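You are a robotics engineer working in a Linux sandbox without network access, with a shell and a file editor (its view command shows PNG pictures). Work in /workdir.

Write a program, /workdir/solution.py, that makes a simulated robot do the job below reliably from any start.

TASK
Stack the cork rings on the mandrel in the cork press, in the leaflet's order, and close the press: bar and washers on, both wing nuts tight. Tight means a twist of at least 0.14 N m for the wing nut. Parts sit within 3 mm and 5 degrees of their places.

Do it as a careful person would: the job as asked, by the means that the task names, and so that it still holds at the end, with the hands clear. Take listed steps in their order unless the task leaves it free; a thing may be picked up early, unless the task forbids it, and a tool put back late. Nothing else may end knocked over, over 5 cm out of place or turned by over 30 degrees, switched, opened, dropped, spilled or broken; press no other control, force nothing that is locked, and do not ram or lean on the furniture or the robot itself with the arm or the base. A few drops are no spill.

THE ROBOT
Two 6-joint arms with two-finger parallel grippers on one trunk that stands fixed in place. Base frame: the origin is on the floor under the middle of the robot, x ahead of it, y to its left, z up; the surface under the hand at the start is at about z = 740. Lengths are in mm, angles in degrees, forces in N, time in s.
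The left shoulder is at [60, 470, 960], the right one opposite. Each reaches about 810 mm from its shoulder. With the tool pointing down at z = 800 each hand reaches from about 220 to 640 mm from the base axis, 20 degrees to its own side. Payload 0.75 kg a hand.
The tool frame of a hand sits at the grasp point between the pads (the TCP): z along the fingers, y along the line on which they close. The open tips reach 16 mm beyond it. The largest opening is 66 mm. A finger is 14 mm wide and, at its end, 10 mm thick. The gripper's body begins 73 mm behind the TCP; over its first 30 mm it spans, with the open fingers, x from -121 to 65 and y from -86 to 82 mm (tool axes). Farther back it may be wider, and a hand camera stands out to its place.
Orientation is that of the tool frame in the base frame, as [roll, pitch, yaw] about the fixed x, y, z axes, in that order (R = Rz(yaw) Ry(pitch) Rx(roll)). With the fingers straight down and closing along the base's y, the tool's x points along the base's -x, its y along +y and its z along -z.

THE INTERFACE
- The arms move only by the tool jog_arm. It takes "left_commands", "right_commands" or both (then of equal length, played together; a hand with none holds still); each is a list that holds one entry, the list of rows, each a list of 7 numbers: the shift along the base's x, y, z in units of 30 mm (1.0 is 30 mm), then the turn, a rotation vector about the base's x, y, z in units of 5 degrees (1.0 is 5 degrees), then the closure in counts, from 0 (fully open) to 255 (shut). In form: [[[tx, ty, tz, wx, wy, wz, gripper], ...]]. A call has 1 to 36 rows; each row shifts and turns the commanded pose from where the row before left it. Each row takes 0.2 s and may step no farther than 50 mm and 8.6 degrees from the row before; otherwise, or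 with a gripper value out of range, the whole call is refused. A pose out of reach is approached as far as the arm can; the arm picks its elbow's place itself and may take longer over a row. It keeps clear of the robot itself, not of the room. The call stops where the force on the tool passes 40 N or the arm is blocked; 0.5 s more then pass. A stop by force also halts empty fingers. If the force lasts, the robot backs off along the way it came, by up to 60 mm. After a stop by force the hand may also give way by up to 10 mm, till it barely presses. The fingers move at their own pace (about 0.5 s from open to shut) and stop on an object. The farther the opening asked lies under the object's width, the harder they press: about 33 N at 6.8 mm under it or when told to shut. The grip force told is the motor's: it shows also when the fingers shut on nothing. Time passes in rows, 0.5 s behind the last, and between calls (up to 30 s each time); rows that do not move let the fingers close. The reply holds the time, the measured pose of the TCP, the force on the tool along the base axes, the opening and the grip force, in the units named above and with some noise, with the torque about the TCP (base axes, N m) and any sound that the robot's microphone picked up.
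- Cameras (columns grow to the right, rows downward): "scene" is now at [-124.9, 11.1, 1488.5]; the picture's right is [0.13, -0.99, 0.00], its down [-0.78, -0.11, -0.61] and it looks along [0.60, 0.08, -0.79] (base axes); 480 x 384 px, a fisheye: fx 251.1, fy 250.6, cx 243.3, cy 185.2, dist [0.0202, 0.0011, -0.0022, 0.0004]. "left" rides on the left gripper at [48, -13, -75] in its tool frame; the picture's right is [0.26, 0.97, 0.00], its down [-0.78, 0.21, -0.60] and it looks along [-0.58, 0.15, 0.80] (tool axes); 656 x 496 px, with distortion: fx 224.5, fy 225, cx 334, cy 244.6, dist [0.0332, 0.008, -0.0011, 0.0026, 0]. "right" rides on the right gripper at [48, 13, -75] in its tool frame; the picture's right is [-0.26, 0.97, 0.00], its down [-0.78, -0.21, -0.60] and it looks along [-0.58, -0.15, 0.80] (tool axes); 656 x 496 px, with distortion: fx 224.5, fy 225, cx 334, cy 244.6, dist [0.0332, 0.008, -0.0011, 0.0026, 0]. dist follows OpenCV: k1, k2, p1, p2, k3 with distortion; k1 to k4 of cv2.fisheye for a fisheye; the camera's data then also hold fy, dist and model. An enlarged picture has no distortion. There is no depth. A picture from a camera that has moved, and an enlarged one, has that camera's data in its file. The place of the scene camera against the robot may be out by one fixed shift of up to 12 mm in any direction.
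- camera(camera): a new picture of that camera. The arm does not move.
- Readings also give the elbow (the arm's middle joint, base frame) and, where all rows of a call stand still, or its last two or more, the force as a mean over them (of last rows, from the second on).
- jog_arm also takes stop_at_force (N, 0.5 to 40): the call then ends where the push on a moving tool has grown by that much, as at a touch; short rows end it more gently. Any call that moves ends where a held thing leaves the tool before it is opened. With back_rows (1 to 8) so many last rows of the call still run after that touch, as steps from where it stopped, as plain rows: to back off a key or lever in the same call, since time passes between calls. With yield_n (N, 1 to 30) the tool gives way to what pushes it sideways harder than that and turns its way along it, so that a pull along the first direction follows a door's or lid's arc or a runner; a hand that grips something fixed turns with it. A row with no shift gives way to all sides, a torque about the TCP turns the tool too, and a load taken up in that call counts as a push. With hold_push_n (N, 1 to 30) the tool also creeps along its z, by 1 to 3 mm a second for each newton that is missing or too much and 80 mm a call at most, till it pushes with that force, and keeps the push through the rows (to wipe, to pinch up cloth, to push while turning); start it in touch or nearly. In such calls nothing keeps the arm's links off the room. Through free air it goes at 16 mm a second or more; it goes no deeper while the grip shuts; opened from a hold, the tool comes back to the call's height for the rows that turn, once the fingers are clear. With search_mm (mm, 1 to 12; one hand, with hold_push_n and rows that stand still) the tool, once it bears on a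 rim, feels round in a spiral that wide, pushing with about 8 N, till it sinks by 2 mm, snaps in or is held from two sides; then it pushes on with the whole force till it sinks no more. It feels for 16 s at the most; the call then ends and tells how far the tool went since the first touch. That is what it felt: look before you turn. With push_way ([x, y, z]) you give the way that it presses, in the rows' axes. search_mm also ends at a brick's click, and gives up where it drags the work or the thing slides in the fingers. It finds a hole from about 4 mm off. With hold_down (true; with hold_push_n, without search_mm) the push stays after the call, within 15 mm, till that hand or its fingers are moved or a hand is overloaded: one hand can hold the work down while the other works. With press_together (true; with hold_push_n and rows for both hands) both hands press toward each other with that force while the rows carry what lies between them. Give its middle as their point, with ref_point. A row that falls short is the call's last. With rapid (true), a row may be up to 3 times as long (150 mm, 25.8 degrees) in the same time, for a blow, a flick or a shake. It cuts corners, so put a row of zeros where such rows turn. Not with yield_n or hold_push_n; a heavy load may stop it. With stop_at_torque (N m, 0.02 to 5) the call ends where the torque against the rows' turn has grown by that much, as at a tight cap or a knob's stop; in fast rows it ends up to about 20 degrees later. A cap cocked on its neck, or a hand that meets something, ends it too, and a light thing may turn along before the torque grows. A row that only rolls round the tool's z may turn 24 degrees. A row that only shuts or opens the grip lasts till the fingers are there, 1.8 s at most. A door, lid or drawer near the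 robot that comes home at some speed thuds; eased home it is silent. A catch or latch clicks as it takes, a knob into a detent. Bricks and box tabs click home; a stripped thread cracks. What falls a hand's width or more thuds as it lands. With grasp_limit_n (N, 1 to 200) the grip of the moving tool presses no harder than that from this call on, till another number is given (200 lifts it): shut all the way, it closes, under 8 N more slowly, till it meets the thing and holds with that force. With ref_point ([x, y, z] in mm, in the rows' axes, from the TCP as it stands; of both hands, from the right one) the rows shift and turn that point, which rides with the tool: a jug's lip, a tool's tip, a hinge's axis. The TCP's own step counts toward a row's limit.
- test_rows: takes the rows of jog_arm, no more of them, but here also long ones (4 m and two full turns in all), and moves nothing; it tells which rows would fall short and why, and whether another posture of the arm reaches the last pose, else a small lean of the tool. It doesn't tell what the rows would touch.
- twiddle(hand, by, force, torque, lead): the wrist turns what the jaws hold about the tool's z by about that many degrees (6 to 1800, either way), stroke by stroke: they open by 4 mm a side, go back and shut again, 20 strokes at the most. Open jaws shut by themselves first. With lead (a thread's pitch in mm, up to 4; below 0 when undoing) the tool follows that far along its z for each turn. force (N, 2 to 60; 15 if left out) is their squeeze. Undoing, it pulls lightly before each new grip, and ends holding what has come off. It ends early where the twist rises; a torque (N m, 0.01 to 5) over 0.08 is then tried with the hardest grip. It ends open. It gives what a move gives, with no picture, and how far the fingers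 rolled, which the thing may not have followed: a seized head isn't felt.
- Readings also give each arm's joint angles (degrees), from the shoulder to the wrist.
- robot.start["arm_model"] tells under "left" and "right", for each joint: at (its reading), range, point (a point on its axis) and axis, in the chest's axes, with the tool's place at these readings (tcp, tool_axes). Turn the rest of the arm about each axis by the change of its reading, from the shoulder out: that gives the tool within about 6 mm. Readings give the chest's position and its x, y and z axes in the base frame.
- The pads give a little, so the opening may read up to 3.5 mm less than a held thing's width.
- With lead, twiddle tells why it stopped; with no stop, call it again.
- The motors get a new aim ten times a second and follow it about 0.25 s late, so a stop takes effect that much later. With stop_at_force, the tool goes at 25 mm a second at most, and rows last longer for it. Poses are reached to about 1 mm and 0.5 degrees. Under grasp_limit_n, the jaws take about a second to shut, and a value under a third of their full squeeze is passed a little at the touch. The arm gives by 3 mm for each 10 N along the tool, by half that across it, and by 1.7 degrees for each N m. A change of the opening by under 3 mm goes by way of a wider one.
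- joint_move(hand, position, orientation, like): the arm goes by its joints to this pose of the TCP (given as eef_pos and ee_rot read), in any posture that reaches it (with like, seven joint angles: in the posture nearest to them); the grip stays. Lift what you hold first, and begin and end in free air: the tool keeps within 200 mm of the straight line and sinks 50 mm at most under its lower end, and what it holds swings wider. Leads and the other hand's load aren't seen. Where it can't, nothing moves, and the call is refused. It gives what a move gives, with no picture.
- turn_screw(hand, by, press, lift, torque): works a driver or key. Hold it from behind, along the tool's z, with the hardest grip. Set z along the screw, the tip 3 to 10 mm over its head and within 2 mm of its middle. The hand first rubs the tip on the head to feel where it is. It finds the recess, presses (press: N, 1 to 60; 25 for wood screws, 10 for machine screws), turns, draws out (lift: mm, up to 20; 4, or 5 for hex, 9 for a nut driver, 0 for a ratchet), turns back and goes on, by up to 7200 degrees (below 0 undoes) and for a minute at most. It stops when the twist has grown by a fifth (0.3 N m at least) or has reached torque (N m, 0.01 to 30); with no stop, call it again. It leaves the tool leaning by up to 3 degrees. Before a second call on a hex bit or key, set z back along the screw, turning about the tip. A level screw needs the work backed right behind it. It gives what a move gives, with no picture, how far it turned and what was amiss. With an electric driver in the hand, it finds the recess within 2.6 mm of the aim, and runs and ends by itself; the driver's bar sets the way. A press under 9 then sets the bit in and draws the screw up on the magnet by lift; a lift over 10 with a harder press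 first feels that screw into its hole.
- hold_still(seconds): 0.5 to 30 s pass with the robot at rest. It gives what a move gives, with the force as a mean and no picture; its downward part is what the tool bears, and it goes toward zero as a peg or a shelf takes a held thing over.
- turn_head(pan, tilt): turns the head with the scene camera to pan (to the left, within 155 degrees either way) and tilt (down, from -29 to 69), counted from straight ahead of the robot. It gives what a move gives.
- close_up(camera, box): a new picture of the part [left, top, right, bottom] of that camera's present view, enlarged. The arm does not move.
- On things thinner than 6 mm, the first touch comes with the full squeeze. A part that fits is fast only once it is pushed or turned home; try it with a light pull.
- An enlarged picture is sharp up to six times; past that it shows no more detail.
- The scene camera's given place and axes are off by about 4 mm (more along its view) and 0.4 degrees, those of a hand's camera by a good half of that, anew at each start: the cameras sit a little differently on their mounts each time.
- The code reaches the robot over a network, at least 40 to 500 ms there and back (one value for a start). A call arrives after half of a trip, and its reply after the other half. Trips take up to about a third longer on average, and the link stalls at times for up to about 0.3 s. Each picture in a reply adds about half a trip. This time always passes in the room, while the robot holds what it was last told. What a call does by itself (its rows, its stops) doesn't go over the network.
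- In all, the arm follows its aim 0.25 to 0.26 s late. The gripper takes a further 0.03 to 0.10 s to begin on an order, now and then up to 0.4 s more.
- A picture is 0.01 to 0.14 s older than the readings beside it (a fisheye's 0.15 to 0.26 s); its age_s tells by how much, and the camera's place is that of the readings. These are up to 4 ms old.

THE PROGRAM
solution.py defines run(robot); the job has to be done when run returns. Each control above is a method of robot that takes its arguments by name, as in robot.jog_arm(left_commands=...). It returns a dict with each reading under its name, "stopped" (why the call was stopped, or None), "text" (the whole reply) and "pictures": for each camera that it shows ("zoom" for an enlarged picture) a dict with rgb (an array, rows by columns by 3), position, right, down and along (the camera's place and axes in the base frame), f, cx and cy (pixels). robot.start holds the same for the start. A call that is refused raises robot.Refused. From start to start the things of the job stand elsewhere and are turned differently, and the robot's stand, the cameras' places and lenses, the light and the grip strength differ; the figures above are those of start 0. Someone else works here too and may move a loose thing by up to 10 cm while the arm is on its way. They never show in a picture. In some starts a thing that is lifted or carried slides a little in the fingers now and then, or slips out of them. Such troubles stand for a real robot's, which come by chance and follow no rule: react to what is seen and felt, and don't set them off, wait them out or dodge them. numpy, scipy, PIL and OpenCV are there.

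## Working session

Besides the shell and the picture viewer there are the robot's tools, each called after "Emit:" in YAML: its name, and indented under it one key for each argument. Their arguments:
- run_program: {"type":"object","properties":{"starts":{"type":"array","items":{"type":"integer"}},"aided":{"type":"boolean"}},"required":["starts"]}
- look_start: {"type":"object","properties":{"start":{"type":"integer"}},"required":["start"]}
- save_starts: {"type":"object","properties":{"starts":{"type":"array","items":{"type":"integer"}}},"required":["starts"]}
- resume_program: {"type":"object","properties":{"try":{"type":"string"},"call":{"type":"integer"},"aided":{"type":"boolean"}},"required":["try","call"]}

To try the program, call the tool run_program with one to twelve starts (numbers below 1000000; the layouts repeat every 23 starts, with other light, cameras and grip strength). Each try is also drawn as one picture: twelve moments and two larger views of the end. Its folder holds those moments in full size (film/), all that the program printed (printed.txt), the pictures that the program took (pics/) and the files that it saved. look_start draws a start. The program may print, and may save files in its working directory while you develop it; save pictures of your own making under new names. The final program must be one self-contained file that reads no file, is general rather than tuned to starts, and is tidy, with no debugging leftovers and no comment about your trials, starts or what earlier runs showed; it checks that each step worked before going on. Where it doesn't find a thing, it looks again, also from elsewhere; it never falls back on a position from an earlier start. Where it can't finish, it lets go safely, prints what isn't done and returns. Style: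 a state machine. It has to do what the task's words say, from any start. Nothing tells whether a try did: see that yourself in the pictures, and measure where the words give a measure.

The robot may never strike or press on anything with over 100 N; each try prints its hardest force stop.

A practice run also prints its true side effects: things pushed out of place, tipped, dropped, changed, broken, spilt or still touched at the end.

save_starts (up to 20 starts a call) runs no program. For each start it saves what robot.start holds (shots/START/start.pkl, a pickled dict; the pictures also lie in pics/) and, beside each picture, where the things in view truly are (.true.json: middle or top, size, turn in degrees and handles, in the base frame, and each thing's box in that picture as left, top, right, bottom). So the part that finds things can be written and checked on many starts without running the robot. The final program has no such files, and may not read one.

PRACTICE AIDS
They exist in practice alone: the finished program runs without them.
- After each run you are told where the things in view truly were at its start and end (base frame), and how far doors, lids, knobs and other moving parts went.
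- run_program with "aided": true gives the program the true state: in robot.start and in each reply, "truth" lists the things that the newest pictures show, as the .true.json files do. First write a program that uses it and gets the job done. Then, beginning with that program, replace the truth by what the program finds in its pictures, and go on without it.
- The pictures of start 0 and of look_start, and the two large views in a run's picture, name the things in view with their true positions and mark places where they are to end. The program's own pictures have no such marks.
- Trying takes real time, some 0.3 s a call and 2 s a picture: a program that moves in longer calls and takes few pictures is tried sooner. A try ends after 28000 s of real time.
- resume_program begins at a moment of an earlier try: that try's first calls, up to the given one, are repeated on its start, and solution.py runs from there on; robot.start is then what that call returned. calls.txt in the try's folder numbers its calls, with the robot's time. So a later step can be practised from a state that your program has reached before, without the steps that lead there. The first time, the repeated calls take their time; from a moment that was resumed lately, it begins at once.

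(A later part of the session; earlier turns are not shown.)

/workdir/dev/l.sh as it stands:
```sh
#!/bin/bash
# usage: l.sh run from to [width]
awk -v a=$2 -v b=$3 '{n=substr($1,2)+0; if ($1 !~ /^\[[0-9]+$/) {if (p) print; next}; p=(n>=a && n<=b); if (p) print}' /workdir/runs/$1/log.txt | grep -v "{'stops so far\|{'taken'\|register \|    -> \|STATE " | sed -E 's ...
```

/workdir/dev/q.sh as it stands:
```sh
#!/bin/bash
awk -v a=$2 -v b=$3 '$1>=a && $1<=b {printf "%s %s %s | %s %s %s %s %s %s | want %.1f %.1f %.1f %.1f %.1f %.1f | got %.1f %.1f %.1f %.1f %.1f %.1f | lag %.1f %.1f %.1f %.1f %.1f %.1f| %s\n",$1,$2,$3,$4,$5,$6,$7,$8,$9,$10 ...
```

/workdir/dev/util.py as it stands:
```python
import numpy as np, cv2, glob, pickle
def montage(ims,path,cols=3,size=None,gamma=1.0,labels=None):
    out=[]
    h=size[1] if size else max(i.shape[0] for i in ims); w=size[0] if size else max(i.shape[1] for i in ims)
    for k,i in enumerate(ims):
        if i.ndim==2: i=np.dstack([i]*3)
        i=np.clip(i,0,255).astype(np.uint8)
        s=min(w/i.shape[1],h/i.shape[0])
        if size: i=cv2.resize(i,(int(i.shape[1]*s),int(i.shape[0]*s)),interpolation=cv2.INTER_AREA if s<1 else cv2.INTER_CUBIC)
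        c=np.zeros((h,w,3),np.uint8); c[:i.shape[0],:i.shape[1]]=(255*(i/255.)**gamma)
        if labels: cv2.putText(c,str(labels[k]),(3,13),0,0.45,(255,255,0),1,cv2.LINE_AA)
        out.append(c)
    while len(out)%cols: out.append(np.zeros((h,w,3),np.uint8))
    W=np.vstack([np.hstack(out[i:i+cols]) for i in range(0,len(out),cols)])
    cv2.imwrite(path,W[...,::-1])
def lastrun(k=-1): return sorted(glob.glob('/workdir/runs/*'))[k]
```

```bash
cd /workdir; cat src/i_job.py
```

```text
# ---------------------------------------------------------------------------------------------
# The job, as a state machine.
# ---------------------------------------------------------------------------------------------

ENTRY = {"mandrel": 7, "bar": 5, "washer": 3.5, "nut": 2, **dict.fromkeys(RINGS, 7)}
IN_PLACE = {"mandrel": 0.35, "bar": 0.5, "washer": 0.45, "nut": 0.35, **dict.fromkeys(RINGS, 0.5)}   # least scores
TIGHT = 0.35    # N m; the wrist's friction leaves the nut's true twist somewhat under this
PATIENCE = 30   # plans and troubles for one step of the job before giving up


class State(Enum):
    SURVEY = auto()      # find the things with the scene camera
    CALIBRATE = auto()   # learn where each hand truly is
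    SEARCH = auto()      # look again for missing parts with the scene camera
    SWEEP = auto()       # look for them from the hands
    CHOOSE = auto()      # plan the next move
    SIGHT = auto()       # go to the part and look at it closely
    DRAG = auto()        # draw it to where it can be taken
    GRASP = auto()       # take it
    LAY = auto()         # lay it down on the table
    HOVER = auto()       # bring it over its rod or hole
    INSERT = auto()      # ease it in
    RELEASE = auto()     # let go of it
    CHECK = auto()       # see that it is in its place
    RECHECK = auto()     # look for it there from elsewhere
    TIGHTEN = auto()     # bring a hand over a wing nut
    STROKE = auto()      # give the nut half a turn
    VERIFY = auto()      # look the closed press over
    RECOVER = auto()     # get clear after a step went wrong
    FINISH = auto()      # let go and clear the hands
    END = auto()


# Where to go on after a trouble in a state, if not by choosing anew.
RESUME = {State.SURVEY: State.SURVEY, State.CALIBRATE: State.CALIBRATE, State.SEARCH: State.SEARCH,
          State.INSERT: State.RECHECK, State.RELEASE: State.RECHECK, State.CHECK: State.RECHECK,
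          State.RECHECK: State.RECHECK, State.TIGHTEN: State.TIGHTEN, State.STROKE: State.TIGHTEN,
          State.VERIFY: State.VERIFY}


class Trouble(Exception):
    """A step didn't work; then is the state in which to go on, if not the usual one."""

    def __init__(self, complaint, then=None):
        super().__init__(complaint)
        self.then = then


def require(condition, complaint, then=None):
    if not condition:
        raise Trouble(complaint, then)


@dataclass
class Winding:
    """How far the work on one wing nut has got."""
    nut: Thing
    seated: float   # the height at which it will bear on its washer
    turned: float = 0
    tight: bool = False

    @property
    def gap(self):
        return self.nut.place[2] - self.seated


class Job:
    def __init__(self, robot):
        self.robot = robot
        self.arms = [Arm(robot, side) for side in SIDES]
        self.arm = self.arms[0]                      # the one at work
        self.bench = self.vantage = None             # vantage is the scene camera's corrected pose
        self.move = self.part = None                 # the move in hand, and its part as last seen
        self.seat = self.turn = self.mouth = None    # the seat as the hand sees it
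        self.misses = self.level = 0                 # failed tries at the seat, and how much higher they felt it
        self.hints = []                              # where missing parts may be
        self.windings, self.stance = [], None        # the nut in work comes first; the hand's axes over it
        self.complaint = self.resume = None
        self.efforts, self.done = 0, False

    def run(self, state=State.SURVEY):
        while state is not State.END:
            log('STATE', state.name)
            try:
                state = getattr(self, state.name.lower())()
            except (Trouble, self.robot.Refused, np.linalg.LinAlgError, cv2.error) as error:
                log('TROUBLE', error if isinstance(error, Trouble) else traceback.format_exc())
                self.complaint = error
                if state is not State.RECOVER:
                    self.resume = getattr(error, "then", None) or RESUME.get(state, State.CHOOSE)
                state = State.END if state is State.FINISH else State.RECOVER
            save(self, state)
        print("The press is stacked and closed." if self.done else f"Not done: {self.undone()} ({self.complaint}).")

    def undone(self):
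        return ", ".join((*ORDER[len(self.bench.placed) if self.bench else 0:], "tightening the wing nuts"))

    def persevere(self):
        self.efforts += 1
        require(self.efforts <= PATIENCE, self.complaint or "it takes too many moves")

    # Looking ------------------------------------------------------------------------------------

    @staticmethod
    def parking(arm):
        return frame([230, 440 * SIDES[arm.side], 1090], pointing(0, 0))

    def park(self, *arms):
        for arm in arms:
            if arm.off(self.parking(arm)) > 50:
                busy, self.arm = self.arm, arm
                arm.travel(self.parking(arm), self.bench.obstacles())
                require(arm.off(self.parking(arm)) < 50, "the hand couldn't get clear")
                self.arm = busy

    def go(self, arm, pose):
        """Bring one hand to a pose, with the other out of its way."""
        self.park(*(other for other in self.arms if other is not arm))
        self.arm = arm
        require(arm.travel(pose, self.bench.obstacles()), "the hand couldn't get there")

    def handiest(self, plan):
        """The arm for which a plan comes cheapest, and that plan; the one at work is preferred."""
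        options = [(cost + 0.5 * (arm is not self.arm), (arm, way)) for arm in self.arms for cost, way in [plan(arm)]]
        return cheapest(options)[1] or (None, None)

    def look_at(self, point, distance):
        """Bring a hand to where it sees that point; tells whether one could."""
        arm, pose = self.handiest(lambda arm: plan_look(arm, point, distance, self.bench.obstacles()))
        if arm:
            self.go(arm, pose)
            arm.grip(WIDEST)
        return arm is not None

    def register(self, landmarks=None):
        """Correct the hand's calibration by a wide picture: (view, the motion that the picture still asks for)."""
        arm, bench = self.arm, self.bench
        landmarks = landmarks or [t for t in bench.fixtures + bench.loose
                                  if t.kind in FIXTURES[:3] or t.kind in RINGS and t.tilt < 4]
        view = arm.look()
        log('register', arm.pose[:3, 3])
        motion = arm.calibration.register(view, arm.q, landmarks, solids_of(bench.things))
        log('      ->', arm.pose[:3, 3], motion is not None)
        return view, np.eye(4) if motion is None else motion, motion is not None

    def overview(self):
        """A plan of the table from close-ups of the scene camera."""
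        boxes = [[u, v, u + 84, v + 84] for v in (105, 182) for u in range(36, 345, 77)]
        return make_plan([View.of(self.robot.close_up(camera="scene", box=box)["pictures"]["zoom"]) for box in boxes])

    def survey(self):
        for arm in self.arms:
            arm.swing_to(solve(arm.side, self.parking(arm)))
        self.robot.turn_head(pan=(0, 14, -14)[self.efforts % 3], tilt=48)
        survey = Survey(self.overview())
        fixtures = survey.fixtures()
        require(fixtures and fixtures[0].kind == "press" and (len(fixtures) == len(FIXTURES) or self.efforts > 2),
                "the press or its boards weren't found")
        self.bench = Bench(survey.outline, fixtures, survey.parts(fixtures, ORDER))
        self.vantage, self.hints = survey.plan.pose, survey.doubts
        log('loose', [(t.kind, *np.round(t.place).tolist(), round(t.tilt), round(float(t.score), 2)) for t in self.bench.loose], 'missing', self.bench.missing)
        return State.CALIBRATE

    def calibrate(self):
        x, y, _ = self.bench.press.place
        for arm in self.arms:
            sign, seen = SIDES[arm.side], 0
            for dx, dy, z, azimuth, tilt, roll in ((-170, 170, 1030, 0, 0, 0), (-120, 230, 1010, -55, 20, 10),
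                                                   (-190, 60, 1010, 25, 15, -25), (-120, 200, 1000, -20, 40, 0)):
                place = [max(x + dx, 280), sign * np.clip(sign * y + dy, 0, 450), z]
                self.go(arm, frame(place, pointing(sign * azimuth, tilt) @ rot_z(sign * roll)))
                arm.mounted = arm.mounted or arm.find_fingers()
                seen += self.register()[2]
            require(arm.mounted and seen > 1, "a hand's camera recognises too little")
        return State.SWEEP if self.bench.missing else State.CHOOSE

    def search(self):
        bench = self.bench
        self.park(*self.arms)
        plan = self.overview()
        plan.pose = self.vantage
        survey = Survey(plan)
        bench.fixtures = [survey.revisit(thing, solids_of(bench.things, thing)) for thing in bench.fixtures]
        found = survey.parts(bench.fixtures + bench.placed, ORDER[len(bench.placed):])
        bench.update(found)
        self.hints += survey.doubts
        log('found', [(t.kind, *np.round(t.place).tolist(), round(t.tilt), round(float(t.score), 2)) for t in found], 'missing', bench.missing)
        shot(survey.plan, found + bench.fixtures[:3], 'search')
        return State.SWEEP if bench.missing else State.CHOOSE

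    def sweep(self):
        bench, obstacles = self.bench, self.bench.obstacles()
        points = bench.likely_places(self.hints)
        self.hints = []
        while points and bench.missing:
            point = points.pop(0)
            if self.look_at(point, 170):
                self.register()
                view = self.arm.look([point], 130)
                found = Survey(make_plan([view]), bench.outline, bench.things).parts(bench.things, bench.missing)
                bench.loose += [part for part in found if not bench.disproved(part)]
                log('swept', point, [(t.kind, *np.round(t.place).tolist(), round(t.tilt), round(float(t.score), 2)) for t in found])
                shot(view, found, 'sweep')
                points = [point for point in points if not view.shows(point, 25, obstacles.solids)]
        if not bench.candidates:
            self.efforts += PATIENCE // 3
            raise Trouble(f"the {bench.kind} wasn't found", State.SEARCH)
        return State.CHOOSE

    # Fetching -----------------------------------------------------------------------------------

    def choose(self):
        bench = self.bench
        self.persevere()
        if len(bench.placed) == len(ORDER):
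            seated = bench.placed[-3].place[2] + (HEIGHT["washer"] + HEIGHT["nut"]) / 2
            self.windings = [Winding(nut, seated) for nut in bench.placed[:-3:-1]]
            return State.TIGHTEN
        if not bench.candidates:
            return State.SEARCH
        self.move, self.misses, self.level = bench.next_move(self.arms, self.arm), 0, 0
        require(self.move, f"there is no way to take the {bench.kind}", State.SEARCH)
        log('MOVE', self.move.arm.side, self.move.part.kind, self.move.part.place, self.move.part.tilt, *((self.move.hold.tilt, self.move.hold.aside, self.move.hold.width, self.move.opening, self.move.skew, 'to', self.move.seat.pose[:3, 3]) if isinstance(self.move, Carry) else ('DRAG', self.move.shift)))
        return State.SIGHT

    def sight(self):
        bench, move = self.bench, self.move
        arm, expected = move.arm, move.part
        bench.failures[move.key] += 1
        arm.grip(move.opening)
        self.go(arm, approach(expected.kind, move.tool(expected)))
        self.register()
        bench.forget(expected)
        self.part = part = sight(arm, expected, 12, solids_of(bench.things))
        if part.score < SURE:
            bench.phantoms.append(expected)
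            bench.failures[move.key] -= 0.7
            self.hints = [expected.place]
            raise Trouble(f"the {part.kind} isn't where it was seen", State.SEARCH)
        noted, change = bench.note(part), difference(part.pose, expected.pose)
        if (np.linalg.norm(change[:3]) > 6 or np.linalg.norm(change[3:]) > 9
                or isinstance(move, Carry) and move.room(noted, bench.obstacles(noted)) < 0):
            bench.failures[move.key] -= 0.7
            raise Trouble(f"the {part.kind} lies otherwise than it seemed")
        return State.GRASP if isinstance(move, Carry) else State.DRAG

    def drag(self):
        arm, bench, part = self.arm, self.bench, self.close_in()
        tool = self.move.tool(part)
        arm.settle(shifted(tool, 4 * UP), CORNER, 0.7, 1.5)
        arm.sink(np.r_[apply(tool, CORNER) - apply(arm.pose, CORNER) - UP, 0, 0, 0], CORNER)
        if span(apply(arm.pose, CORNER), apply(tool, CORNER)) < 3 and arm.bearing < arm.FREE:
            arm.sink(np.zeros(6), CORNER, 5)
        miss = apply(arm.pose, CORNER) - apply(tool, CORNER)
        log('hooked', miss, arm.bearing)
        require(np.hypot(*miss[:2]) < 3.2 and miss[2] < 1.5, "the fingers didn't get into the bore")
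        shot(arm.look([part.place], 40), [part], 'hooked')
        arm.rub(shifted(arm.pose, self.move.shift))
        moved = bench.flat(part.kind, apply(arm.pose, CORNER))
        log('dragged', apply(arm.pose, CORNER) - part.place, arm.bearing)
        bench.forget(self.part)
        arm.glide(shifted(arm.pose, 35 * UP))
        arm.grip(FORK_OPEN)
        self.find_again(moved)
        return State.CHOOSE

    def find_again(self, expected):
        """Note where a part has come to lie."""
        part = sight(self.arm, expected, 15, solids_of(self.bench.things))
        self.hints = [expected.place]
        require(part.score > SURE, f"the {part.kind} has gone astray", State.SEARCH)
        self.bench.note(part)

    def close_in(self):
        """Bring the fingers close to the part; gives the part as it is seen from there."""
        arm, part = self.arm, self.part
        require(arm.glide(approach(part.kind, self.move.tool(part), 0.25)), "the hand met something")
        closer = sight(arm, part, 3, solids_of(self.bench.others(part)))
        return closer if closer.score > SURE and angle_between(closer.pose[:3, 2], part.pose[:3, 2]) < 8 else part

    def grasp(self):
        arm, bench, move, part = self.arm, self.bench, self.move, self.close_in()
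        tool = move.tool(part)
        if move.grounded:
            arm.settle(shifted(tool, 2 * UP), PAD, 0.8, 2)
            arm.set_down(tool, PAD)
        else:
            arm.settle(tool, PAD, 1.2, 1.0)
        miss = difference(arm.pose @ frame(PAD), tool @ frame(PAD))
        log('at part', miss, arm.bearing)
        require(np.hypot(*miss[:2]) < 3.5 and abs(miss[2]) < 3.5 and np.linalg.norm(miss[3:]) < 5 and not arm.stopped,
                f"the fingers didn't get round the {part.kind}")
        pose = inverse(arm.pose) @ tool @ inverse(move.grip)
        pose[1, 3] = 0
        arm.grip(0)
        arm.load, arm.width = Thing(part.kind, pose), move.hold.width
        log('gripped', arm.opening, arm.squeeze)
        if arm.holding:
            arm.glide(shifted(arm.pose, (45 if part.kind == "mandrel" else 25) * UP), 6)
        if not arm.holding:
            arm.load = None
            arm.grip(move.opening)
            raise Trouble(f"the {part.kind} wasn't gripped")
        bench.forget(self.part)
        return State.HOVER if move.seat.depth else State.LAY

    def lay(self):
        arm, bench, move = self.arm, self.bench, self.move
        kind, obstacles = arm.load.kind, self.bench.obstacles()
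        self.examine()
        planned = [] if move.seat.depth else [move.seat]
        for spot in planned + bench.spots(kind, arm, kind == "mandrel" or move.hold in SHIFTING)[:200]:
            grip = laid(kind, inverse(arm.load.pose), spot)
            turn = plan_place(arm, move.hold, grip, spot, obstacles)[1]
            if turn is not None:
                break
        else:
            raise Trouble(f"there is nowhere to lay the {kind}")
        tool = spot.at(0, turn) @ grip
        self.go(arm, shifted(tool, 30 * UP))
        self.register()
        arm.glide(shifted(tool, 6 * UP))
        arm.set_down(tool, PAD)
        log('laid', difference(arm.pose, tool), arm.bearing)
        require(arm.holding, f"the {kind} slipped")
        arm.relax()
        self.let_go()
        arm.glide(approach(kind, arm.pose))
        bench.failures[move.key] -= 0.8 * (spot in planned)
        self.find_again(Thing(kind, spot.at(0, turn)))
        return State.CHOOSE

    def examine(self, *also):
        """Take a close-up of the held part, and of these points too, and learn from it how the part is held."""
        arm = self.arm
        require(arm.holding, f"the {arm.load.kind} slipped")
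        view = arm.look([underside(arm.held), *also], EXTENT[arm.load.kind] + 4)
        inspect(arm, view)
        shot(view, [arm.held], 'held')
        return view

    def let_go(self):
        self.arm.load = None
        self.arm.grip(released(self.arm.width))

    # Fitting ------------------------------------------------------------------------------------

    def hover(self):
        arm, bench, seat = self.arm, self.bench, self.move.seat
        kind, grip = arm.load.kind, inverse(arm.load.pose)
        self.turn = plan_place(arm, self.move.hold, grip, seat, bench.obstacles())[1]
        tilt = heading(-grip[2, [2, 0]])
        if self.turn is None or kind != "mandrel" and not (-15 < tilt < 63 and abs(grip[2, 1]) < 0.3):
            return State.LAY
        pose = seat.at(seat.depth + HOVER, self.turn) @ grip
        self.go(arm, pose @ frame([0, 35 * SIDES[arm.side] * (kind == "bar"), 0]))
        require(arm.holding, f"the {kind} slipped")
        view, motion, _ = self.register([bench.press])
        shot(view, [Thing("press", motion @ bench.press.pose)], 'wide') if kind not in RINGS else 0
        self.seat = seat.moved(motion)
        self.mouth = underside(Thing(kind, self.seat.at(seat.depth + self.level)))
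        if kind == "bar":
            inspect(arm, view)
            shot(view, [arm.held], 'held')
        else:
            self.mouth = find_mouth(self.examine(self.mouth), kind, self.mouth)
        require(angle_between(inverse(arm.load.pose)[:3, 2], grip[:3, 2]) < 10, f"the {kind} has turned in the fingers")
        return State.INSERT

    def insert(self):
        arm, kind, seat = self.arm, self.arm.load.kind, self.seat
        push = min(arm.FREE + 1.5 * self.misses, 8) if kind in RINGS else 8
        entered = enter(arm, self.mouth, seat.at(0, self.turn)[:3, :3], ENTRY[kind], push)
        require(arm.holding, f"the {kind} slipped")
        if kind == "nut":
            require(start_thread(arm), "the nut didn't take the thread")
            return State.RELEASE
        if kind == "mandrel" and not entered:
            learn_from_touch(arm, self.mouth)
        elif kind in RINGS or not entered:
            felt = 0 if entered else underside(arm.held)[2] - self.mouth[2]
            self.level = np.clip(self.level + 0.6 * felt, -2, 2)
            self.examine(self.mouth)
            entered = entered and arm.held.tilt < 14 and span(underside(arm.held), self.mouth) < 7
        require(entered, f"the {kind} didn't go on")
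        grip = inverse(arm.load.pose)
        height = descent(arm.side, self.move.hold, grip, self.move.seat, self.turn, self.bench.obstacles())[1]
        height = seat.depth - ENTRY[kind] - 5 if height is None and kind in RINGS else height or 0
        arm.glide(seat.at(height, self.turn) @ grip, 8, touch=True)
        log('down', height, arm.held.place - seat.pose[:3, 3], arm.bearing)
        for _ in range(3):
            offset = arm.held.place - seat.at(height)[:3, 3]
            high = offset[2] > 1.5 and height == 0 and arm.bearing < arm.PRESSING
            if high or np.hypot(*offset[:2]) > 1.2 and kind in RINGS:
                arm.sink(np.r_[-offset, 0, 0, 0], underside(arm.load), 2 * high)
                log('home', arm.held.place - seat.pose[:3, 3], arm.bearing)
        require(kind != "bar" or offset[2] < 8, "the bar doesn't go down over the mandrel")
        return State.RELEASE

    def release(self):
        arm, kind = self.arm, self.bench.kind
        arm.relax()
        self.let_go()
        self.bench.unsure = [self.fitted(self.move.seat)]
        if kind in RINGS:
            away = shifted(arm.pose, max(self.mouth[2] + 28 - arm.pose[2, 3], 20) * UP)
        else:
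            away = backed(arm.pose, 70 if kind == "mandrel" else 35)
        require(arm.glide(away, 12), "the hand met something")
        return State.CHECK

    def fitted(self, seat):
        """The part in hand as it stands when it is on that seat; a nut has only just taken its thread."""
        return Thing(self.bench.kind, seat.at(seat.depth * (self.bench.kind == "nut"), self.turn))

    def confirm(self, seat):
        """Count the part as placed if the hand sees it on that seat."""
        bench, part = self.bench, self.fitted(seat)
        found = sight_fitted(self.arm, part, solids_of(bench.fixtures + bench.placed))
        if found.score < IN_PLACE[part.kind] or abs(found.place[2] - part.place[2]) > 5:
            return False
        log('PLACED', part.kind, len(bench.placed) + 1, found.score, difference(found.pose, part.pose))
        bench.placed.append(self.fitted(self.move.seat))
        bench.failures.clear()
        bench.unsure, self.efforts = [], 0
        return True

    def check(self):
        return State.CHOOSE if self.confirm(self.seat) else State.RECHECK

    def recheck(self):
        bench, seat = self.bench, self.move.seat
        part = self.fitted(seat)
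        bench.unsure = [part]
        point = underside(part) + min(HEIGHT[part.kind], 40) * UP
        for distance in (60, 110):
            if self.look_at(point, distance) and self.confirm(seat.moved(self.register([bench.press])[1])):
                return State.CHOOSE
        bench.unsure, self.hints = [], [part.place]
        raise Trouble(f"the {part.kind} isn't in its place", State.SEARCH)

    # Closing ------------------------------------------------------------------------------------

    def tighten(self):
        self.persevere()
        nut = self.windings[0].nut
        arm, self.stance = self.handiest(lambda arm: plan_fork(arm, nut, self.bench.obstacles()))
        require(arm, "no hand can turn the nut")
        arm.grip(FORK_OPEN)
        self.go(arm, shifted(fork_pose(nut, self.stance), 35 * UP))
        arm.anchor()
        self.register([self.bench.press])
        return State.STROKE

    def stroke(self):
        arm, (work, other) = self.arm, self.windings
        nut = sight_fitted(arm, work.nut, ())
        if nut.score < 0.3:
            work.tight = False
            self.misses += 1
            self.lose(work.nut) if self.misses > 2 else None
            raise Trouble("the nut isn't seen on its stud")
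        work.nut, self.misses = nut, 0
        contact = straddle(arm, nut, self.stance)
        require(contact is not None, "the fingers didn't get astride the nut")
        if work.gap > 2.5 and work.turned < 1500 and arm.roll(STROKE_END - arm.q[5], stop_at_torque=0.15):
            twist = 0
        else:
            if arm.stopped:
                arm.roll(-25, 8)
                arm.anchor()
            twist = wind(arm, max(contact, arm.q[5] + 20), TIGHT)
        turned = max(arm.q[5] - contact, 0)
        work.turned += turned
        work.tight = twist >= TIGHT
        other.tight = other.tight and turned < 30
        log('STROKE', work.nut.place[1], 'gap', work.gap, 'turned', turned, work.turned, 'twist', twist)
        arm.roll(-12, 6)
        arm.grip(FORK_OPEN)
        require(not arm.stopped and work.turned < 4000, "the nut doesn't get tight")
        if not work.tight and (other.tight or work.gap > 2.2 or work.turned < other.turned + 270):
            return State.STROKE
        arm.glide(shifted(arm.pose, 35 * UP))
        self.windings.reverse()
        return State.VERIFY if work.tight and other.tight else State.TIGHTEN

    def lose(self, nut):
        """A nut has come off its stud, so it is to be found and put on again."""
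        bench = self.bench
        bench.placed = bench.placed[:-2] + [max(bench.placed[-2:], key=lambda thing: span(thing.place, nut.place))]
        self.hints = [nut.place]
        raise Trouble("a nut has come off its stud", State.SEARCH)

    def verify(self):
        bench = self.bench
        bar = next(part for part in bench.placed if part.kind == "bar")
        require(self.look_at(bar.place, 90), "no hand can look at the bar")
        motion = self.register([bench.press])[1]
        found = sight_fitted(self.arm, Thing("bar", motion @ bar.pose), solids_of(bench.fixtures))
        offset = difference(found.pose, motion @ bar.pose)
        log('VERIFY', found.score, offset, [w.gap for w in self.windings])
        self.done = (found.score > 0.4 and abs(offset[2]) < 4.5 and found.tilt < 5
                     and all(work.gap < 4.5 for work in self.windings))
        self.complaint = "the bar or a nut isn't down in its place"
        return State.FINISH

    # Troubles -----------------------------------------------------------------------------------

    def recover(self):
        arm, slipped = self.arm, self.arm.load and not self.arm.holding
        self.efforts += 1
        if self.efforts > PATIENCE + 4:
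            return State.FINISH
        lowest = underside(arm.held) if arm.holding else apply(arm.pose, TIP * UP)
        if slipped:
            self.hints = [arm.held.place]
            self.let_go()
        elif self.resume is State.TIGHTEN:
            arm.grip(FORK_OPEN)
        if lowest[2] < 975:
            on_rod = self.mouth is not None and span(lowest, self.mouth) < 30
            arm.glide(shifted(arm.pose, max(25, on_rod and self.mouth[2] + 12 - lowest[2]) * UP), 8)
        if arm.load:
            self.misses += 1
            tries = 10 if arm.load.kind == "mandrel" else 5
            return State.HOVER if self.move.seat.depth and self.misses < tries and self.efforts < PATIENCE else State.LAY
        if self.efforts > PATIENCE:
            return State.FINISH
        return State.SEARCH if slipped and self.resume is State.CHOOSE else self.resume

    def finish(self):
        arm = self.arm
        if arm.holding:
            arm.glide(shifted(arm.pose, (TABLE - arm.pose[2, 3]) * UP), 4, stop_at_force=12)
            self.let_go()
            arm.glide(shifted(arm.pose, 50 * UP))
        if self.bench:
            self.park(arm, *self.arms)
        return State.END
```

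```bash
cd /workdir; dev/l.sh 031_start35 515 575 200
```

```text
518 inspect 0.86 [-0.63 -0.15 0.01 -0.31 0.3 0.11] 21.9
518 mouth 0.69 39 [-0.22 -0.12 -0.]
519 near [-1.04 0.79 7.12] 1.55
520 sink 3.0 -> [0.11 -2.07 0.64] miss [0.09 -2.09] 2.79 0
521 sink -4.0 -> [1.29 1.08 -1.92] miss [1.33 1.14] 2.87 0
522 sink -7.92 -> [-0.75 0.47 -8.1] miss [-0.56 0.7] 1.54 0
523 down 0 [-0.48 0.61 -3.1] 2.13
527 fitted washer 0.71 [0.28 1.6 -1.65] 916.66 0.49 69.86
527 PLACED washer 15 0.71 [0.28 1.6 -1.65 0.4 -0.16 0.]
527 move washer 3.14 [3.59 3.14] 0.92
527 MOVE right washer [363.37 -387.48 740.88] 0.34 0 0 23.8 37.8 0 to [350. 0. 741.]
533 sight washer 0.84 [-0.26 1.18 -0.55 0.16 -0.04 0.] [363.11 -386.3 740.33] 0.27
535 sight washer 0.77 [-0.24 -0.4 0.14 -0.01 0.23 -0.] [362.87 -386.7 740.47] 0.12
539 at part [1.93 0.69 0.69 0.05 0.04 -0.45] 15.75
540 ! jog_arm {'stopped': 'stopped in row 1 (right hand): FORCE
540 gripped 26.0 0.0
541 TROUBLE the washer wasn't gripped
542 move washer 3.22 [3.57 3.22] 0.92
542 MOVE right washer [363.11 -386.3 740.83] 0.0 10 0 23.8 37.8 0 to [350. 0. 741.]
547 sight washer 0.72 [-2.01 0.53 0.23 0.21 0.22 0.] [361.1 -385.77 741.06] 0.3
549 sight washer 0.76 [-0.3 -0.58 0.24 -0.34 -0.12 0.] [360.8 -386.34 741.3] 0.17
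555 at part [0.82 -0.69 -0.16 0.21 0.61 -0.02] 14.01
556 gripped 22.7 33.2
558 inspect 0.83 [-0.02 -0.06 -1.16 -1.34 -0.26 0.25] 22.7
558 TROUBLE there is nowhere to lay the washer
560 inspect 0.86 [0.03 0.01 -0.05 0. 0.11 -0.] 22.7
560 TROUBLE there is nowhere to lay the washer
562 inspect 0.87 [-0. 0. 0.01 -0.04 -0.02 0.01] 22.7
562 TROUBLE there is nowhere to lay the washer
564 inspect 0.88 [-0. -0. 0.01 0.01 -0. -0.] 22.7
564 TROUBLE there is nowhere to lay the washer
566 inspect 0.87 [-0. -0. 0. -0.02 0.01 0.] 22.7
566 TROUBLE there is nowhere to lay the washer
568 inspect 0.86 [-0.01 -0.01 0.03 -0.02 -0.03 0.] 22.7
568 TROUBLE there is nowhere to lay the washer
570 inspect 0.86 [-0. -0. 0.01 -0.03 -0.01 0.] 22.7
570 TROUBLE there is nowhere to lay the washer
572 inspect 0.86 [-0. -0.01 0.01 -0.01 -0.01 0.] 22.7
572 TROUBLE there is nowhere to lay the washer
574 inspect 0.87 [-0. -0. 0.01 -0.02 0. 0.] 22.7
574 TROUBLE there is nowhere to lay the washer
```

```bash
cd /workdir; dev/l.sh 031_start42 615 720 200
```

```text
618 fitted washer 0.0 [0.48 0.49 -2.87] 915.69 0.58 -50.15
622 fitted washer 0.95 [1.7 0.85 -1.91] 916.34 0.09 -50.1
622 PLACED washer 15 0.95 [1.7 0.85 -1.91 0.07 0.06 0.]
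622 move washer 9.48 [inf inf 9.48] 1.14
622 MOVE right washer [550.1 -78.09 741.47] 2.24 DRAG [26.05 -147.72 0.]
628 sight washer 0.74 [0.73 0.23 -1.06 -0.56 -2.24 -0.02] [550.82 -77.86 740.42] 0.6
630 sight washer 0.77 [-0.68 0.2 -0.48 -0.22 -0.1 -0.] [550.14 -77.66 739.93] 0.49
635 hooked [3.1 1.7 4.9] 4.21
635 TROUBLE the fingers didn't get into the bore
636 move washer 10.62 [inf inf 10.62] 1.14
636 MOVE right washer [550.82 -77.86 740.92] 0.0 DRAG [26.05 -147.72 0.]
641 sight washer 0.75 [-3.46 1.59 -1.33 0.37 -0.02 -0.] [547.36 -76.27 739.59] 0.37
643 sight washer 0.8 [1.06 0.17 1.4 0.11 -0.33 -0.] [548.42 -76.1 740.99] 0.59
648 hooked [0.42 0.84 3.93] 6.77
648 TROUBLE the fingers didn't get into the bore
649 move washer 11.67 [inf inf 11.67] 1.13
649 MOVE right washer [547.36 -76.27 741.09] 0.0 DRAG [26.05 -147.72 0.]
654 sight washer 0.73 [-3.13 0.99 -0.7 0.61 -0.43 -0.] [544.24 -75.29 740.39] 0.75
656 sight washer 0.8 [-0.71 -0.49 -0.04 -0.23 0.33 0.] [543.53 -75.78 740.35] 0.39
661 hooked [2.59 1.77 3.94] 3.71
661 TROUBLE the fingers didn't get into the bore
662 move washer inf [inf inf inf] 1.13
662 TROUBLE there is no way to take the washer
677 found [('nut', 341.0, -417.0, 745.0, 2, 0.7), ('nut', 625.0, -375.0, 744.0, 1, 0.63)] missing []
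677 move washer inf [inf inf inf] 1.13
677 TROUBLE there is no way to take the washer
687 found [('nut', 341.0, -417.0, 744.0, 2, 0.7), ('nut', 625.0, -375.0, 744.0, 1, 0.62)] missing []
687 move washer inf [inf inf inf] 1.13
687 TROUBLE there is no way to take the washer
697 found [('nut', 341.0, -417.0, 744.0, 2, 0.7), ('nut', 625.0, -375.0, 744.0, 1, 0.64)] missing []
697 move washer inf [inf inf inf] 1.13
697 TROUBLE there is no way to take the washer
707 found [('nut', 341.0, -417.0, 745.0, 2, 0.7), ('nut', 626.0, -375.0, 744.0, 1, 0.63)] missing []
707 move washer inf [inf inf inf] 1.13
707 TROUBLE there is no way to take the washer
717 found [('nut', 341.0, -417.0, 745.0, 2, 0.7), ('nut', 625.0, -375.0, 744.0, 1, 0.62)] missing []
717 move washer inf [inf inf inf] 1.13
717 TROUBLE there is no way to take the washer
```

```bash
cd /workdir; grep -nE "^(53[6-9]|54[01])\b" runs/031_start35/calls.txt | cut -c1-400; dev/q.sh 031_start35 534 541; echo; dev/l.sh 031_start26 520 540; dev/q.sh 031_start26 526 532; echo; dev/l.sh 031_start26 405 425;  dev/q.sh 031_start26 412 420
```

```text
536:536 954.1 s jog_arm
537:537 955.3 s jog_arm
538:538 956.5 s jog_arm
539:539 959.2 s jog_arm
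540:540 960.1 s jog_arm
541:541 961.5 s jog_arm
534 -1 0 | 15.3 14.9 128.8 -0.2 33.9 -3.9 | want 0.1 5.4 0.2 0.2 -4.7 0.0 | got 0.1 5.4 0.5 0.1 -4.9 0.2 | lag 0.9 2.5 -0.7 -1.8 -1.4 2.6| 1.86
536 -1 0 | 15.4 20.3 129.3 -0.1 29.0 -3.7 | want -0.1 1.2 -0.4 0.2 -0.7 -0.3 | got -0.1 1.4 -0.8 0.6 -0.5 -0.7 | lag 0.7 2.3 -0.8 -2.2 -1.6 2.9| -0.34
537 -1 0 | 15.3 21.7 128.5 0.5 28.5 -4.4 | want -0.1 0.0 0.0 -0.2 0.4 0.1 | got -0.1 0.0 0.0 -0.2 0.0 -0.1 | lag 0.7 2.3 -0.8 -2.4 -0.9 3.3| 1.46
538 -1 0 | 15.2 21.7 128.5 0.3 28.5 -4.5 | want 0.0 0.0 0.0 0.0 0.4 0.2 | got 0.0 0.0 0.0 0.0 0.5 0.4 | lag 1.0 2.3 -0.8 -2.2 -1.0 3.1| 0.34
539 -1 1 | 15.2 21.7 128.5 0.3 29.0 -4.1 | want 0.0 1.7 0.0 0.0 -0.5 0.0 | got 0.1 0.3 -0.1 -0.1 -0.7 0.4 | lag 0.9 3.7 -0.7 -2.1 -1.0 2.7| 15.75

523 sight washer 0.67 [0.44 0.86 -0.23 0.16 -0.73 -0.] [288.7 -54.7 740.67] 0.35
525 sight washer 0.66 [0.18 -0.29 -0.05 -0.23 0.02 -0.] [288.88 -55. 740.62] 0.32
530 at part [0.18 0.99 0.78 -0.19 0.03 0.46] 8.2
531 ! jog_arm {'stopped': 'stopped in row 1 (right hand): FORCE
531 gripped 22.5 24.0
536 inspect 0.67 [0.02 -0.09 -0.58 0.23 -0.92 -0.04] 22.4
536 mouth 0.42 30 [-1.04 -0.58 -0.]
537 near [0.89 -0.39 6.12] 2.5
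538 sink 3.0 -> [-0.01 -1.26 4.52] miss [-0.13 -1.37] 2.5 0
539 sink 3.0 -> [-0.21 -1.45 -0.12] miss [-0.21 -1.44] -0.03 0
540 sink -4.12 -> [1.01 -0.21 -1.33] miss [1.05 -0.18] 2.8 1.57
526 -1 0 | 58.4 35.3 99.3 4.7 37.6 -4.2 | want 0.1 1.0 -0.8 -0.8 -0.1 0.6 | got 0.1 0.9 -0.9 -0.9 -0.1 0.8 | lag 0.6 1.2 -1.6 -1.6 0.1 1.8| -1.1
527 -1 0 | 58.5 36.2 98.4 3.8 37.5 -3.4 | want -0.0 0.2 0.0 -0.0 0.2 -0.1 | got 0.0 0.3 -0.1 -0.3 0.7 0.0 | lag 0.4 1.1 -1.5 -1.3 -0.1 1.5| -1.02
528 -1 0 | 58.5 36.5 98.3 3.5 38.2 -3.4 | want 0.0 0.0 0.0 0.2 -0.3 -0.0 | got 0.0 0.0 -0.1 0.5 -0.4 -0.2 | lag 0.6 1.1 -1.4 -1.4 -0.3 1.7| -0.3
529 -1 0 | 58.5 36.5 98.2 4.0 37.8 -3.6 | want -0.1 0.0 0.0 -0.1 0.3 -0.0 | got 0.0 0.1 0.0 -0.2 0.2 -0.1 | lag 0.3 1.0 -1.4 -1.5 0.0 1.6| -0.66
530 -1 1 | 58.5 36.6 98.2 3.8 38.0 -3.7 | want -0.0 1.0 0.0 0.0 -0.2 -0.0 | got 0.0 0.1 -0.1 0.1 -0.2 -0.3 | lag 0.3 2.0 -1.3 -1.5 -0.2 1.8| 8.2
532 -1 0 | 58.8 36.7 98.1 4.1 37.9 -4.1 | want 0.0 -3.2 -0.1 -0.1 3.3 0.1 | got 0.1 -2.4 -0.5 -0.2 3.6 0.7 | lag 0.0 -1.8 0.0 0.0 -0.2 -0.5| -5.65

405 fitted plain 0.82 [-1.35 -0.07 -0.15] 877.77 0.33 80.02
405 PLACED plain 11 0.82 [-1.35 -0.07 -0.15 -0.21 -0.22 0.]
405 move red 3.92 [inf inf 3.92] 0.4
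405 MOVE left red [472.65 46.41 745.61] 10.75 DRAG [5.21 29.54 0.]
411 sight red 0.79 [-1.24 -0.07 0.38 1.12 -1.4 -0.18] [471.42 46.33 745.99] 9.28
413 sight red 0.77 [0.5 0.58 -0.48 0.06 -0.02 -0.01] [471.92 46.92 745.51] 9.26
417 hooked [0.13 0.46 -1.31] 3.44
419 ! jog_arm {'stopped': 'stopped in row 8 (left hand): FORCE
419 dragged [2.11 16.69 5.48] 0.25
422 sight red 0.85 [-1.23 -3.01 -0.42 0.01 8.81 0.] [472.79 60.59 745.58] 8.81
422 move red 2.09 [2.09] 0.4
422 MOVE left red [472.79 60.59 745.08] 8.81 25 0 31.7 45.7 0 to [425.09 -25.38 887.48]
412 1 0 | -35.2 47.6 75.7 -50.7 42.5 74.8 | want -0.5 2.7 0.5 -2.9 -2.1 3.2 | got -0.4 2.4 0.9 -2.2 -2.3 2.4 | lag -0.8 0.4 0.6 -1.0 -2.4 0.8| 2.79
414 1 0 | -35.6 50.0 76.6 -52.9 40.2 77.2 | want -0.1 0.8 -0.2 -1.3 -0.3 1.6 | got -0.1 0.9 -0.7 -1.3 0.0 1.6 | lag -0.8 0.3 0.3 -1.0 -2.6 0.8| 0.35
415 1 0 | -35.7 50.9 75.9 -54.2 40.2 78.8 | want 0.1 0.1 0.0 0.4 0.5 -0.3 | got 0.1 0.1 0.0 0.1 0.4 -0.1 | lag -0.6 0.3 0.3 -0.5 -2.3 0.3| 0.51
416 1 1 | -35.6 51.0 75.9 -54.1 40.6 78.7 | want -0.0 0.6 0.0 -0.2 -0.4 0.3 | got 0.0 0.4 0.0 -0.4 -0.4 0.7 | lag -0.8 0.5 0.3 -0.6 -2.6 0.2| 1.93
417 1 1 | -35.6 51.4 75.9 -54.5 40.2 79.4 | want 0.0 0.5 0.0 0.0 0.0 0.0 | got 0.0 0.2 0.0 0.2 0.0 -0.3 | lag -0.8 0.8 0.3 -0.8 -2.6 0.6| 3.44
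420 1 0 | -33.8 50.0 78.7 -55.9 41.0 82.5 | want -0.0 -4.3 0.6 3.3 2.2 -4.5 | got -0.2 -3.4 0.5 3.4 1.7 -4.9 | lag 0.1 -1.8 0.5 -0.0 0.6 0.3| -1.8
```

```bash
cd /workdir; dev/l.sh 031_start39 600 860 170 | grep -v "sink\|near\|mouth"
```

```text
604 inspect 0.77 [-0.68 -0.18 -0.54 0.36 -0.23 -0.07] 22.4
609 down 0 [1. -0.78 -1.11] 1.27
613 fitted washer 0.89 [0.88 1.23 -1.98] 916.41 0.47 -20.02
613 PLACED washer 15 0.89 [0.88 1.23 -1.98 0.39 0.31 0.]
613 move washer 8.31 [inf inf 8.31] 0.94
613 MOVE right washer [504.35 -12.92 741.33] 2.18 DRAG [60. -103.92 0.]
619 sight washer 0.73 [0.46 -0.6 -0.67 2.74 1.5 0.01] [504.81 -13.52 740.66] 0.97
621 sight washer 0.77 [-0.72 -0.55 0.46 -1.09 -0.48 -0.] [504.09 -14.08 741.12] 0.25
627 hooked [1.26 1.51 3.75] 7.59
627 TROUBLE the fingers didn't get into the bore
628 move washer 9.33 [inf inf 9.33] 0.94
628 MOVE right washer [504.81 -13.52 741.16] 0.0 DRAG [60. -103.92 0.]
633 sight washer 0.72 [-2.55 3.07 -1. 0.79 0.34 0.] [502.26 -10.45 740.16] 0.86
635 sight washer 0.76 [0.27 -0.06 1.64 -0.64 -0.32 -0.] [502.53 -10.51 741.8] 0.16
637 hooked [2.28 3.42 4.98] 3.88
637 TROUBLE the fingers didn't get into the bore
638 move washer 10.32 [inf inf 10.32] 0.94
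638 MOVE left washer [502.26 -10.45 741.16] 0.0 DRAG [60. 103.92 0.]
648 sight washer 0.72 [0.44 5.01 0.25 -0.26 0.09 -0.] [502.7 -5.44 741.41] 0.28
650 sight washer 0.79 [0.06 -0.46 0.37 0.07 -0.05 0.] [502.76 -5.9 741.78] 0.19
660 hooked [-0.86 0.24 -2.41] 3.61
662 dragged [57.66 99.43 -1.89] 3.67
665 sight washer 0.67 [-2.87 0.23 -0.11 -0.22 0.19 0.] [557.54 93.75 740.89] 0.29
665 move washer 1.16 [1.16] 0.64
665 MOVE left washer [557.54 93.75 740.89] 0.0 20 0 23.8 37.8 0 to [430.64 28. 918.35]
670 sight washer 0.74 [0.16 0.54 -0.45 -0.26 -0.33 -0.] [557.7 94.29 740.44] 0.42
672 sight washer 0.76 [0.23 -0.06 1.57 0.06 -0.06 0.] [557.93 94.23 742.01] 0.44
681 at part [0.15 -0.41 -1.04 -0.26 -0.49 -0.17] 4.23
682 gripped 22.2 32.6
689 inspect 0.79 [0.29 0.23 -0.3 0.34 0.21 -0.13] 22.2
696 down 0 [0.52 0.42 -1.91] 1.91
700 fitted washer 0.89 [2.45 -0.93 -1.11] 917.13 0.37 -40.14
700 PLACED washer 16 0.89 [2.45 -0.93 -1.11 -0.16 -0.23 0.]
700 move nut 0.95 [0.95] 0.55
700 MOVE right nut [575.49 -319.31 744.7] 3.63 10 0 14.8 28.8 0 to [430.47 -88. 923.85]
707 sight nut 0.48 [0.57 1.22 -3.25 -1.38 0.73 -9.28] [576.06 -318.09 741.46] 2.4
707 TROUBLE the nut lies otherwise than it seemed
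708 move nut 1.32 [1.32] 0.48
708 MOVE right nut [576.06 -318.09 741.46] 0.0 20 0 14.8 28.8 0 to [430.47 -88. 923.85]
713 sight nut 0.51 [0.9 0.04 0.71 0.79 0.72 1.43] [576.96 -318.05 742.16] 1.07
715 sight nut 0.45 [-0.26 0.15 1.63 0.6 -0.48 0.04] [576.7 -317.9 743.79] 1.4
716 at part [-0.47 -0.78 -0.86 -0.09 0.11 0.07] 3.12
717 gripped 12.9 33.0
723 inspect 0.73 [2.29 -0.23 -0.41 -0.23 -0.28 -0.55] 12.8
732 pull 0.59 -14.85 [-0.04 -3.25 0.4 0. -0.28 0.23]
736 fitted nut 0.54 [0.13 -0.11 -0.82] 929.86 1.02 29.24
736 PLACED nut 17 0.54 [0.13 -0.11 -0.82 0.29 -1.44 159.23]
736 move nut 10.24 [inf inf 10.24] 0.85
736 MOVE right nut [502.53 -177.73 748.85] 117.3 0 0 37.4 51.4 0 to [290. 0. 748.6]
742 sight nut 0.51 [0.49 -0.15 0.07 0.01 0.11 -1.84] [503.03 -177.88 748.93] 117.25
744 sight nut 0.51 [-0.55 -0.56 -0.59 0.37 0.62 -1.85] [502.48 -178.44 748.34] 116.7
746 at part [1.95 -1.29 7.5 0.14 -0.48 0.1] 20.36
746 TROUBLE the fingers didn't get round the nut
747 move nut 11.59 [inf inf 11.59] 0.85
747 MOVE right nut [503.03 -177.88 748.93] 117.25 0 0 37.4 51.4 0 to [290. 0. 748.6]
751 sight nut 0.58 [-0.52 -0.72 -1.7 -0.99 1.75 -2.59] [502.51 -178.6 747.23] 117.63
753 sight nut 0.46 [0.07 0.06 0.87 -2. 0.65 -0.66] [502.59 -178.54 748.09] 119.33
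762 at part [-1.87 3.13 1.98 0.33 -0.11 0.44] 18.88
762 TROUBLE the fingers didn't get round the nut
763 move nut 11.38 [inf inf 11.38] 0.85
763 MOVE right nut [502.51 -178.6 749.23] 117.63 -20 0 37.4 51.4 0 to [290. 0. 748.6]
767 sight nut 0.62 [0.47 0.42 -0.06 2.04 -3.61 1.9] [502.98 -178.18 749.16] 116.79
769 sight nut 0.58 [0.03 -0.48 0.34 0.04 0.31 -0.39] [503.02 -178.66 749.5] 116.66
772 at part [1.41 -0.23 3.24 0.62 -0.24 -0.78] 17.73
773 ! jog_arm {'stopped': 'stopped in row 1 (right hand): FORCE
773 gripped 42.1 0.1
774 TROUBLE the nut wasn't gripped
775 move nut 13.19 [inf inf 13.19] 0.85
775 MOVE right nut [502.98 -178.18 748.66] 116.79 0 0 37.4 51.4 0 to [290. 0. 748.6]
780 sight nut 0.44 [-2.86 -1.35 -1.11 1.11 5.75 1.65] [500.12 -179.53 747.55] 113.8
782 sight nut 0.53 [0.24 -0.07 -0.33 -1.22 -1.52 1.84] [500.36 -179.6 747.22] 115.51
784 at part [0.58 0.64 7.32 0.63 -0.02 -0.14] 17.61
784 TROUBLE the fingers didn't get round the nut
785 move nut 12.59 [inf inf 12.59] 0.85
785 MOVE right nut [500.12 -179.53 748.55] 113.8 20 0 37.4 51.4 0 to [290. 0. 748.6]
790 sight nut 0.52 [0.23 0.15 -1.91 -2.02 -2.63 2.66] [500.35 -179.39 746.64] 116.68
792 sight nut 0.5 [0.62 -1.03 0.57 -1.03 1.91 -1.79] [500.97 -180.42 747.21] 116.86
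797 at part [0.83 1.09 3.24 0.22 0.01 0.] 13.61
798 gripped 0.1 23.2
799 TROUBLE the nut wasn't gripped
800 move nut 14.68 [inf inf 14.68] 0.85
800 MOVE right nut [500.35 -179.39 748.64] 116.68 -20 0 37.4 42.4 0 to [290. 0. 748.6]
805 sight nut 0.17 [3.82 -8.52 4.17 0.41 -0.21 0.02] [504.17 -187.91 752.81] 116.38
805 TROUBLE the nut isn't where it was seen
818 found [('nut', 480.0, -134.0, 749.0, 115, 0.63)] missing []
818 move nut 14.11 [inf inf 14.11] 0.85
818 MOVE right nut [479.56 -134.13 748.69] 114.65 -20 0 37.4 51.4 0 to [290. 0. 748.6]
823 sight nut 0.56 [0.46 -1.08 -1.32 -0.18 2.42 0.78] [480.01 -135.21 747.38] 117.07
825 sight nut 0.58 [0.15 0.04 0.54 -0.27 -0.07 0.08] [480.17 -135.17 747.92] 117.02
828 at part [-0.08 -0.85 2.38 -0.08 0.33 0.38] 7.87
829 gripped 36.3 33.2
831 inspect 0.58 [-0.28 0.2 0.09 -0.46 -0.63 0.86] 36.3
832 ! jog_arm {'stopped': 'stopped in row 8 (right hand): the held thing left the tool; the commanded pose is now the measured one', 'stopped in row 8 (right hand)': 'the
832 TROUBLE the hand couldn't get there
846 found [('nut', 512.0, -188.0, 747.0, 28, 0.53)] missing []
846 move nut 2.15 [2.15] 0.85
846 MOVE right nut [511.93 -188.07 747.05] 28.46 30 0 14.8 28.8 0 to [430.64 28. 923.85]
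851 sight nut 0.55 [-8.33 -11.93 -2.36 107.3 68.32 -80.18] [503.6 -200. 744.69] 106.66
851 TROUBLE the nut lies otherwise than it seemed
852 move nut inf [inf inf inf] 0.85
852 TROUBLE there is no way to take the nut
```

```bash
cd /workdir; dev/l.sh 031_start39 852 1000 170 | grep -v "sink\|near\|mouth" | head -50; cat dev/show.py; cd dev; python3 show.py 031_start39 sight 615 860 5
```

```text
852 move nut inf [inf inf inf] 0.85
852 TROUBLE there is no way to take the nut
865 found [('nut', 511.0, -188.0, 747.0, 30, 0.53)] missing []
865 move nut 2.31 [2.31] 0.85
865 MOVE right nut [511.46 -188.32 747.41] 29.73 30 0 14.8 28.8 0 to [430.64 28. 923.85]
870 sight nut 0.67 [-0.44 1.35 -0.81 8.3 3.43 3.17] [511.01 -186.97 746.59] 21.38
870 TROUBLE the nut lies otherwise than it seemed
871 move nut 1.89 [1.89] 0.85
871 MOVE right nut [511.01 -186.97 746.59] 21.38 20 0 14.8 28.8 0 to [430.64 28. 923.85]
875 sight nut 0.69 [0.04 0.32 0.16 0.3 0.14 0.16] [511.06 -186.65 746.75] 21.08
877 sight nut 0.7 [-0.19 -0.04 0.26 0.02 -0.11 0.05] [510.87 -186.69 747.01] 21.06
879 at part [0.44 -0.71 0.55 -0.11 0.22 -0.12] -3.13
880 gripped 12.8 33.2
887 inspect 0.7 [0.16 -0.22 0.18 -0.19 0.32 0.3] 12.8
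895 pull 0.83 -10.58 [-0.12 -3.25 0.1 0.1 -0.07 -0.07]
899 fitted nut 0.55 [0.31 0.16 -0.46] 930.14 0.53 28.82
899 PLACED nut 18 0.55 [0.31 0.16 -0.46 0.54 -0.23 158.91]
907 fitted nut 0.64 [1.17 -0.08 -0.89] 929.61 0.3 26.85
917 fork -78.81 [-49.2 37.5 56. -3.3 74.6 -77.4] [0.79 -0.81 -1.39] 1.84
919 STROKE 27.92 gap 5.76 turned 154.31 154.31 twist 0
922 fitted nut 0.64 [-1.24 0.51 -0.58] 929.03 0.54 48.32
926 fork -99.61 [-49.3 37.4 56.2 -3.2 75.1 -99.3] [-0.13 0.3 -1.38] 1.87
928 STROKE 28.43 gap 5.18 turned 175.01 329.31 twist 0
931 fitted nut 0.54 [0.04 -0.33 0.14] 929.17 1.53 51.24
932 fork -102.16 [-49.3 37.3 56.1 -3.3 75.5 -100.] [-1.1 1.18 -0.22] -2.53
934 STROKE 28.1 gap 5.32 turned 177.46 506.77 twist 0
937 fitted nut 0.64 [-0.08 0.38 -1.64] 927.53 1.2 52.28
938 fork -103.17 [-49.3 37.3 56.3 -3.2 75.2 -99.6] [-0.55 0.81 0.45] 0.91
940 STROKE 28.48 gap 3.68 turned 178.17 684.94 twist 0
943 fitted nut 0.63 [-0.02 -0.31 0.22] 927.75 1.26 52.62
950 fork -103.48 [-49.3 37.5 56.2 -3.4 74.8 -100.1] [0.05 -0.7 -0.87] -1.65
952 STROKE 28.16 gap 3.9 turned 178.88 863.82 twist 0
955 fitted nut 0.62 [-0.03 0.09 -1.44] 926.31 0.34 51.46
956 fork -102.59 [-49.3 37.4 56.1 -3.4 74.9 -100.] [0.13 -0.87 2.09] 0.03
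959 twist -66.8 -0.0 0.1 0.0 19.5
960 twist -60.9 0.01 0.1 -0.07 19.8
961 twist -55.0 0.02 0.1 -0.04 19.9
962 twist -48.7 -0.01 0.1 -0.05 19.8
963 twist -42.9 0.01 0.1 -0.05 19.9
964 twist -36.9 0.01 0.1 -0.06 19.8
965 twist -30.6 -0.02 0.1 -0.05 19.5
966 twist -24.9 0.01 0.1 -0.05 19.8
967 twist -18.8 -0.0 0.1 -0.01 19.8
968 twist -12.7 -0.01 0.1 -0.09 19.9
969 twist -6.6 -0.02 0.1 -0.04 19.9
970 twist -1.0 0.02 0.1 -0.06 19.8
971 twist 5.2 -0.0 0.1 -0.03 19.8
972 twist 11.3 -0.01 0.1 -0.06 19.8
973 twist 17.2 -0.0 0.1 -0.03 19.8
974 twist 23.5 -0.03 0.1 -0.03 19.8
import sys,glob,cv2,os
from util import *
# usage: show.py run_glob [pattern] [from] [to] [cols]
a=sys.argv[1:]; R=sorted(glob.glob('/workdir/runs/'+(a[0] if a else '*')))[-1]
F=[f for f in sorted(glob.glob(R+'/ov/*'+(a[1] if len(a)>1 else '')+'*')) if len(a)<3 or int(a[2])<=int(os.path.basename(f)[:4])<=int(a[3])]
cols=int(a[4]) if len(a)>4 else 3; w={2:656,3:560,4:440,5:360,6:300}[cols]
montage([cv2.imread(f)[...,::-1] for f in F],'/workdir/pics/a.jpg',cols,(w,int(w*.765)),labels=[os.path.basename(f)[:-4] for f in F]); print(R,len(F))
/workdir/runs/031_start39 26
```

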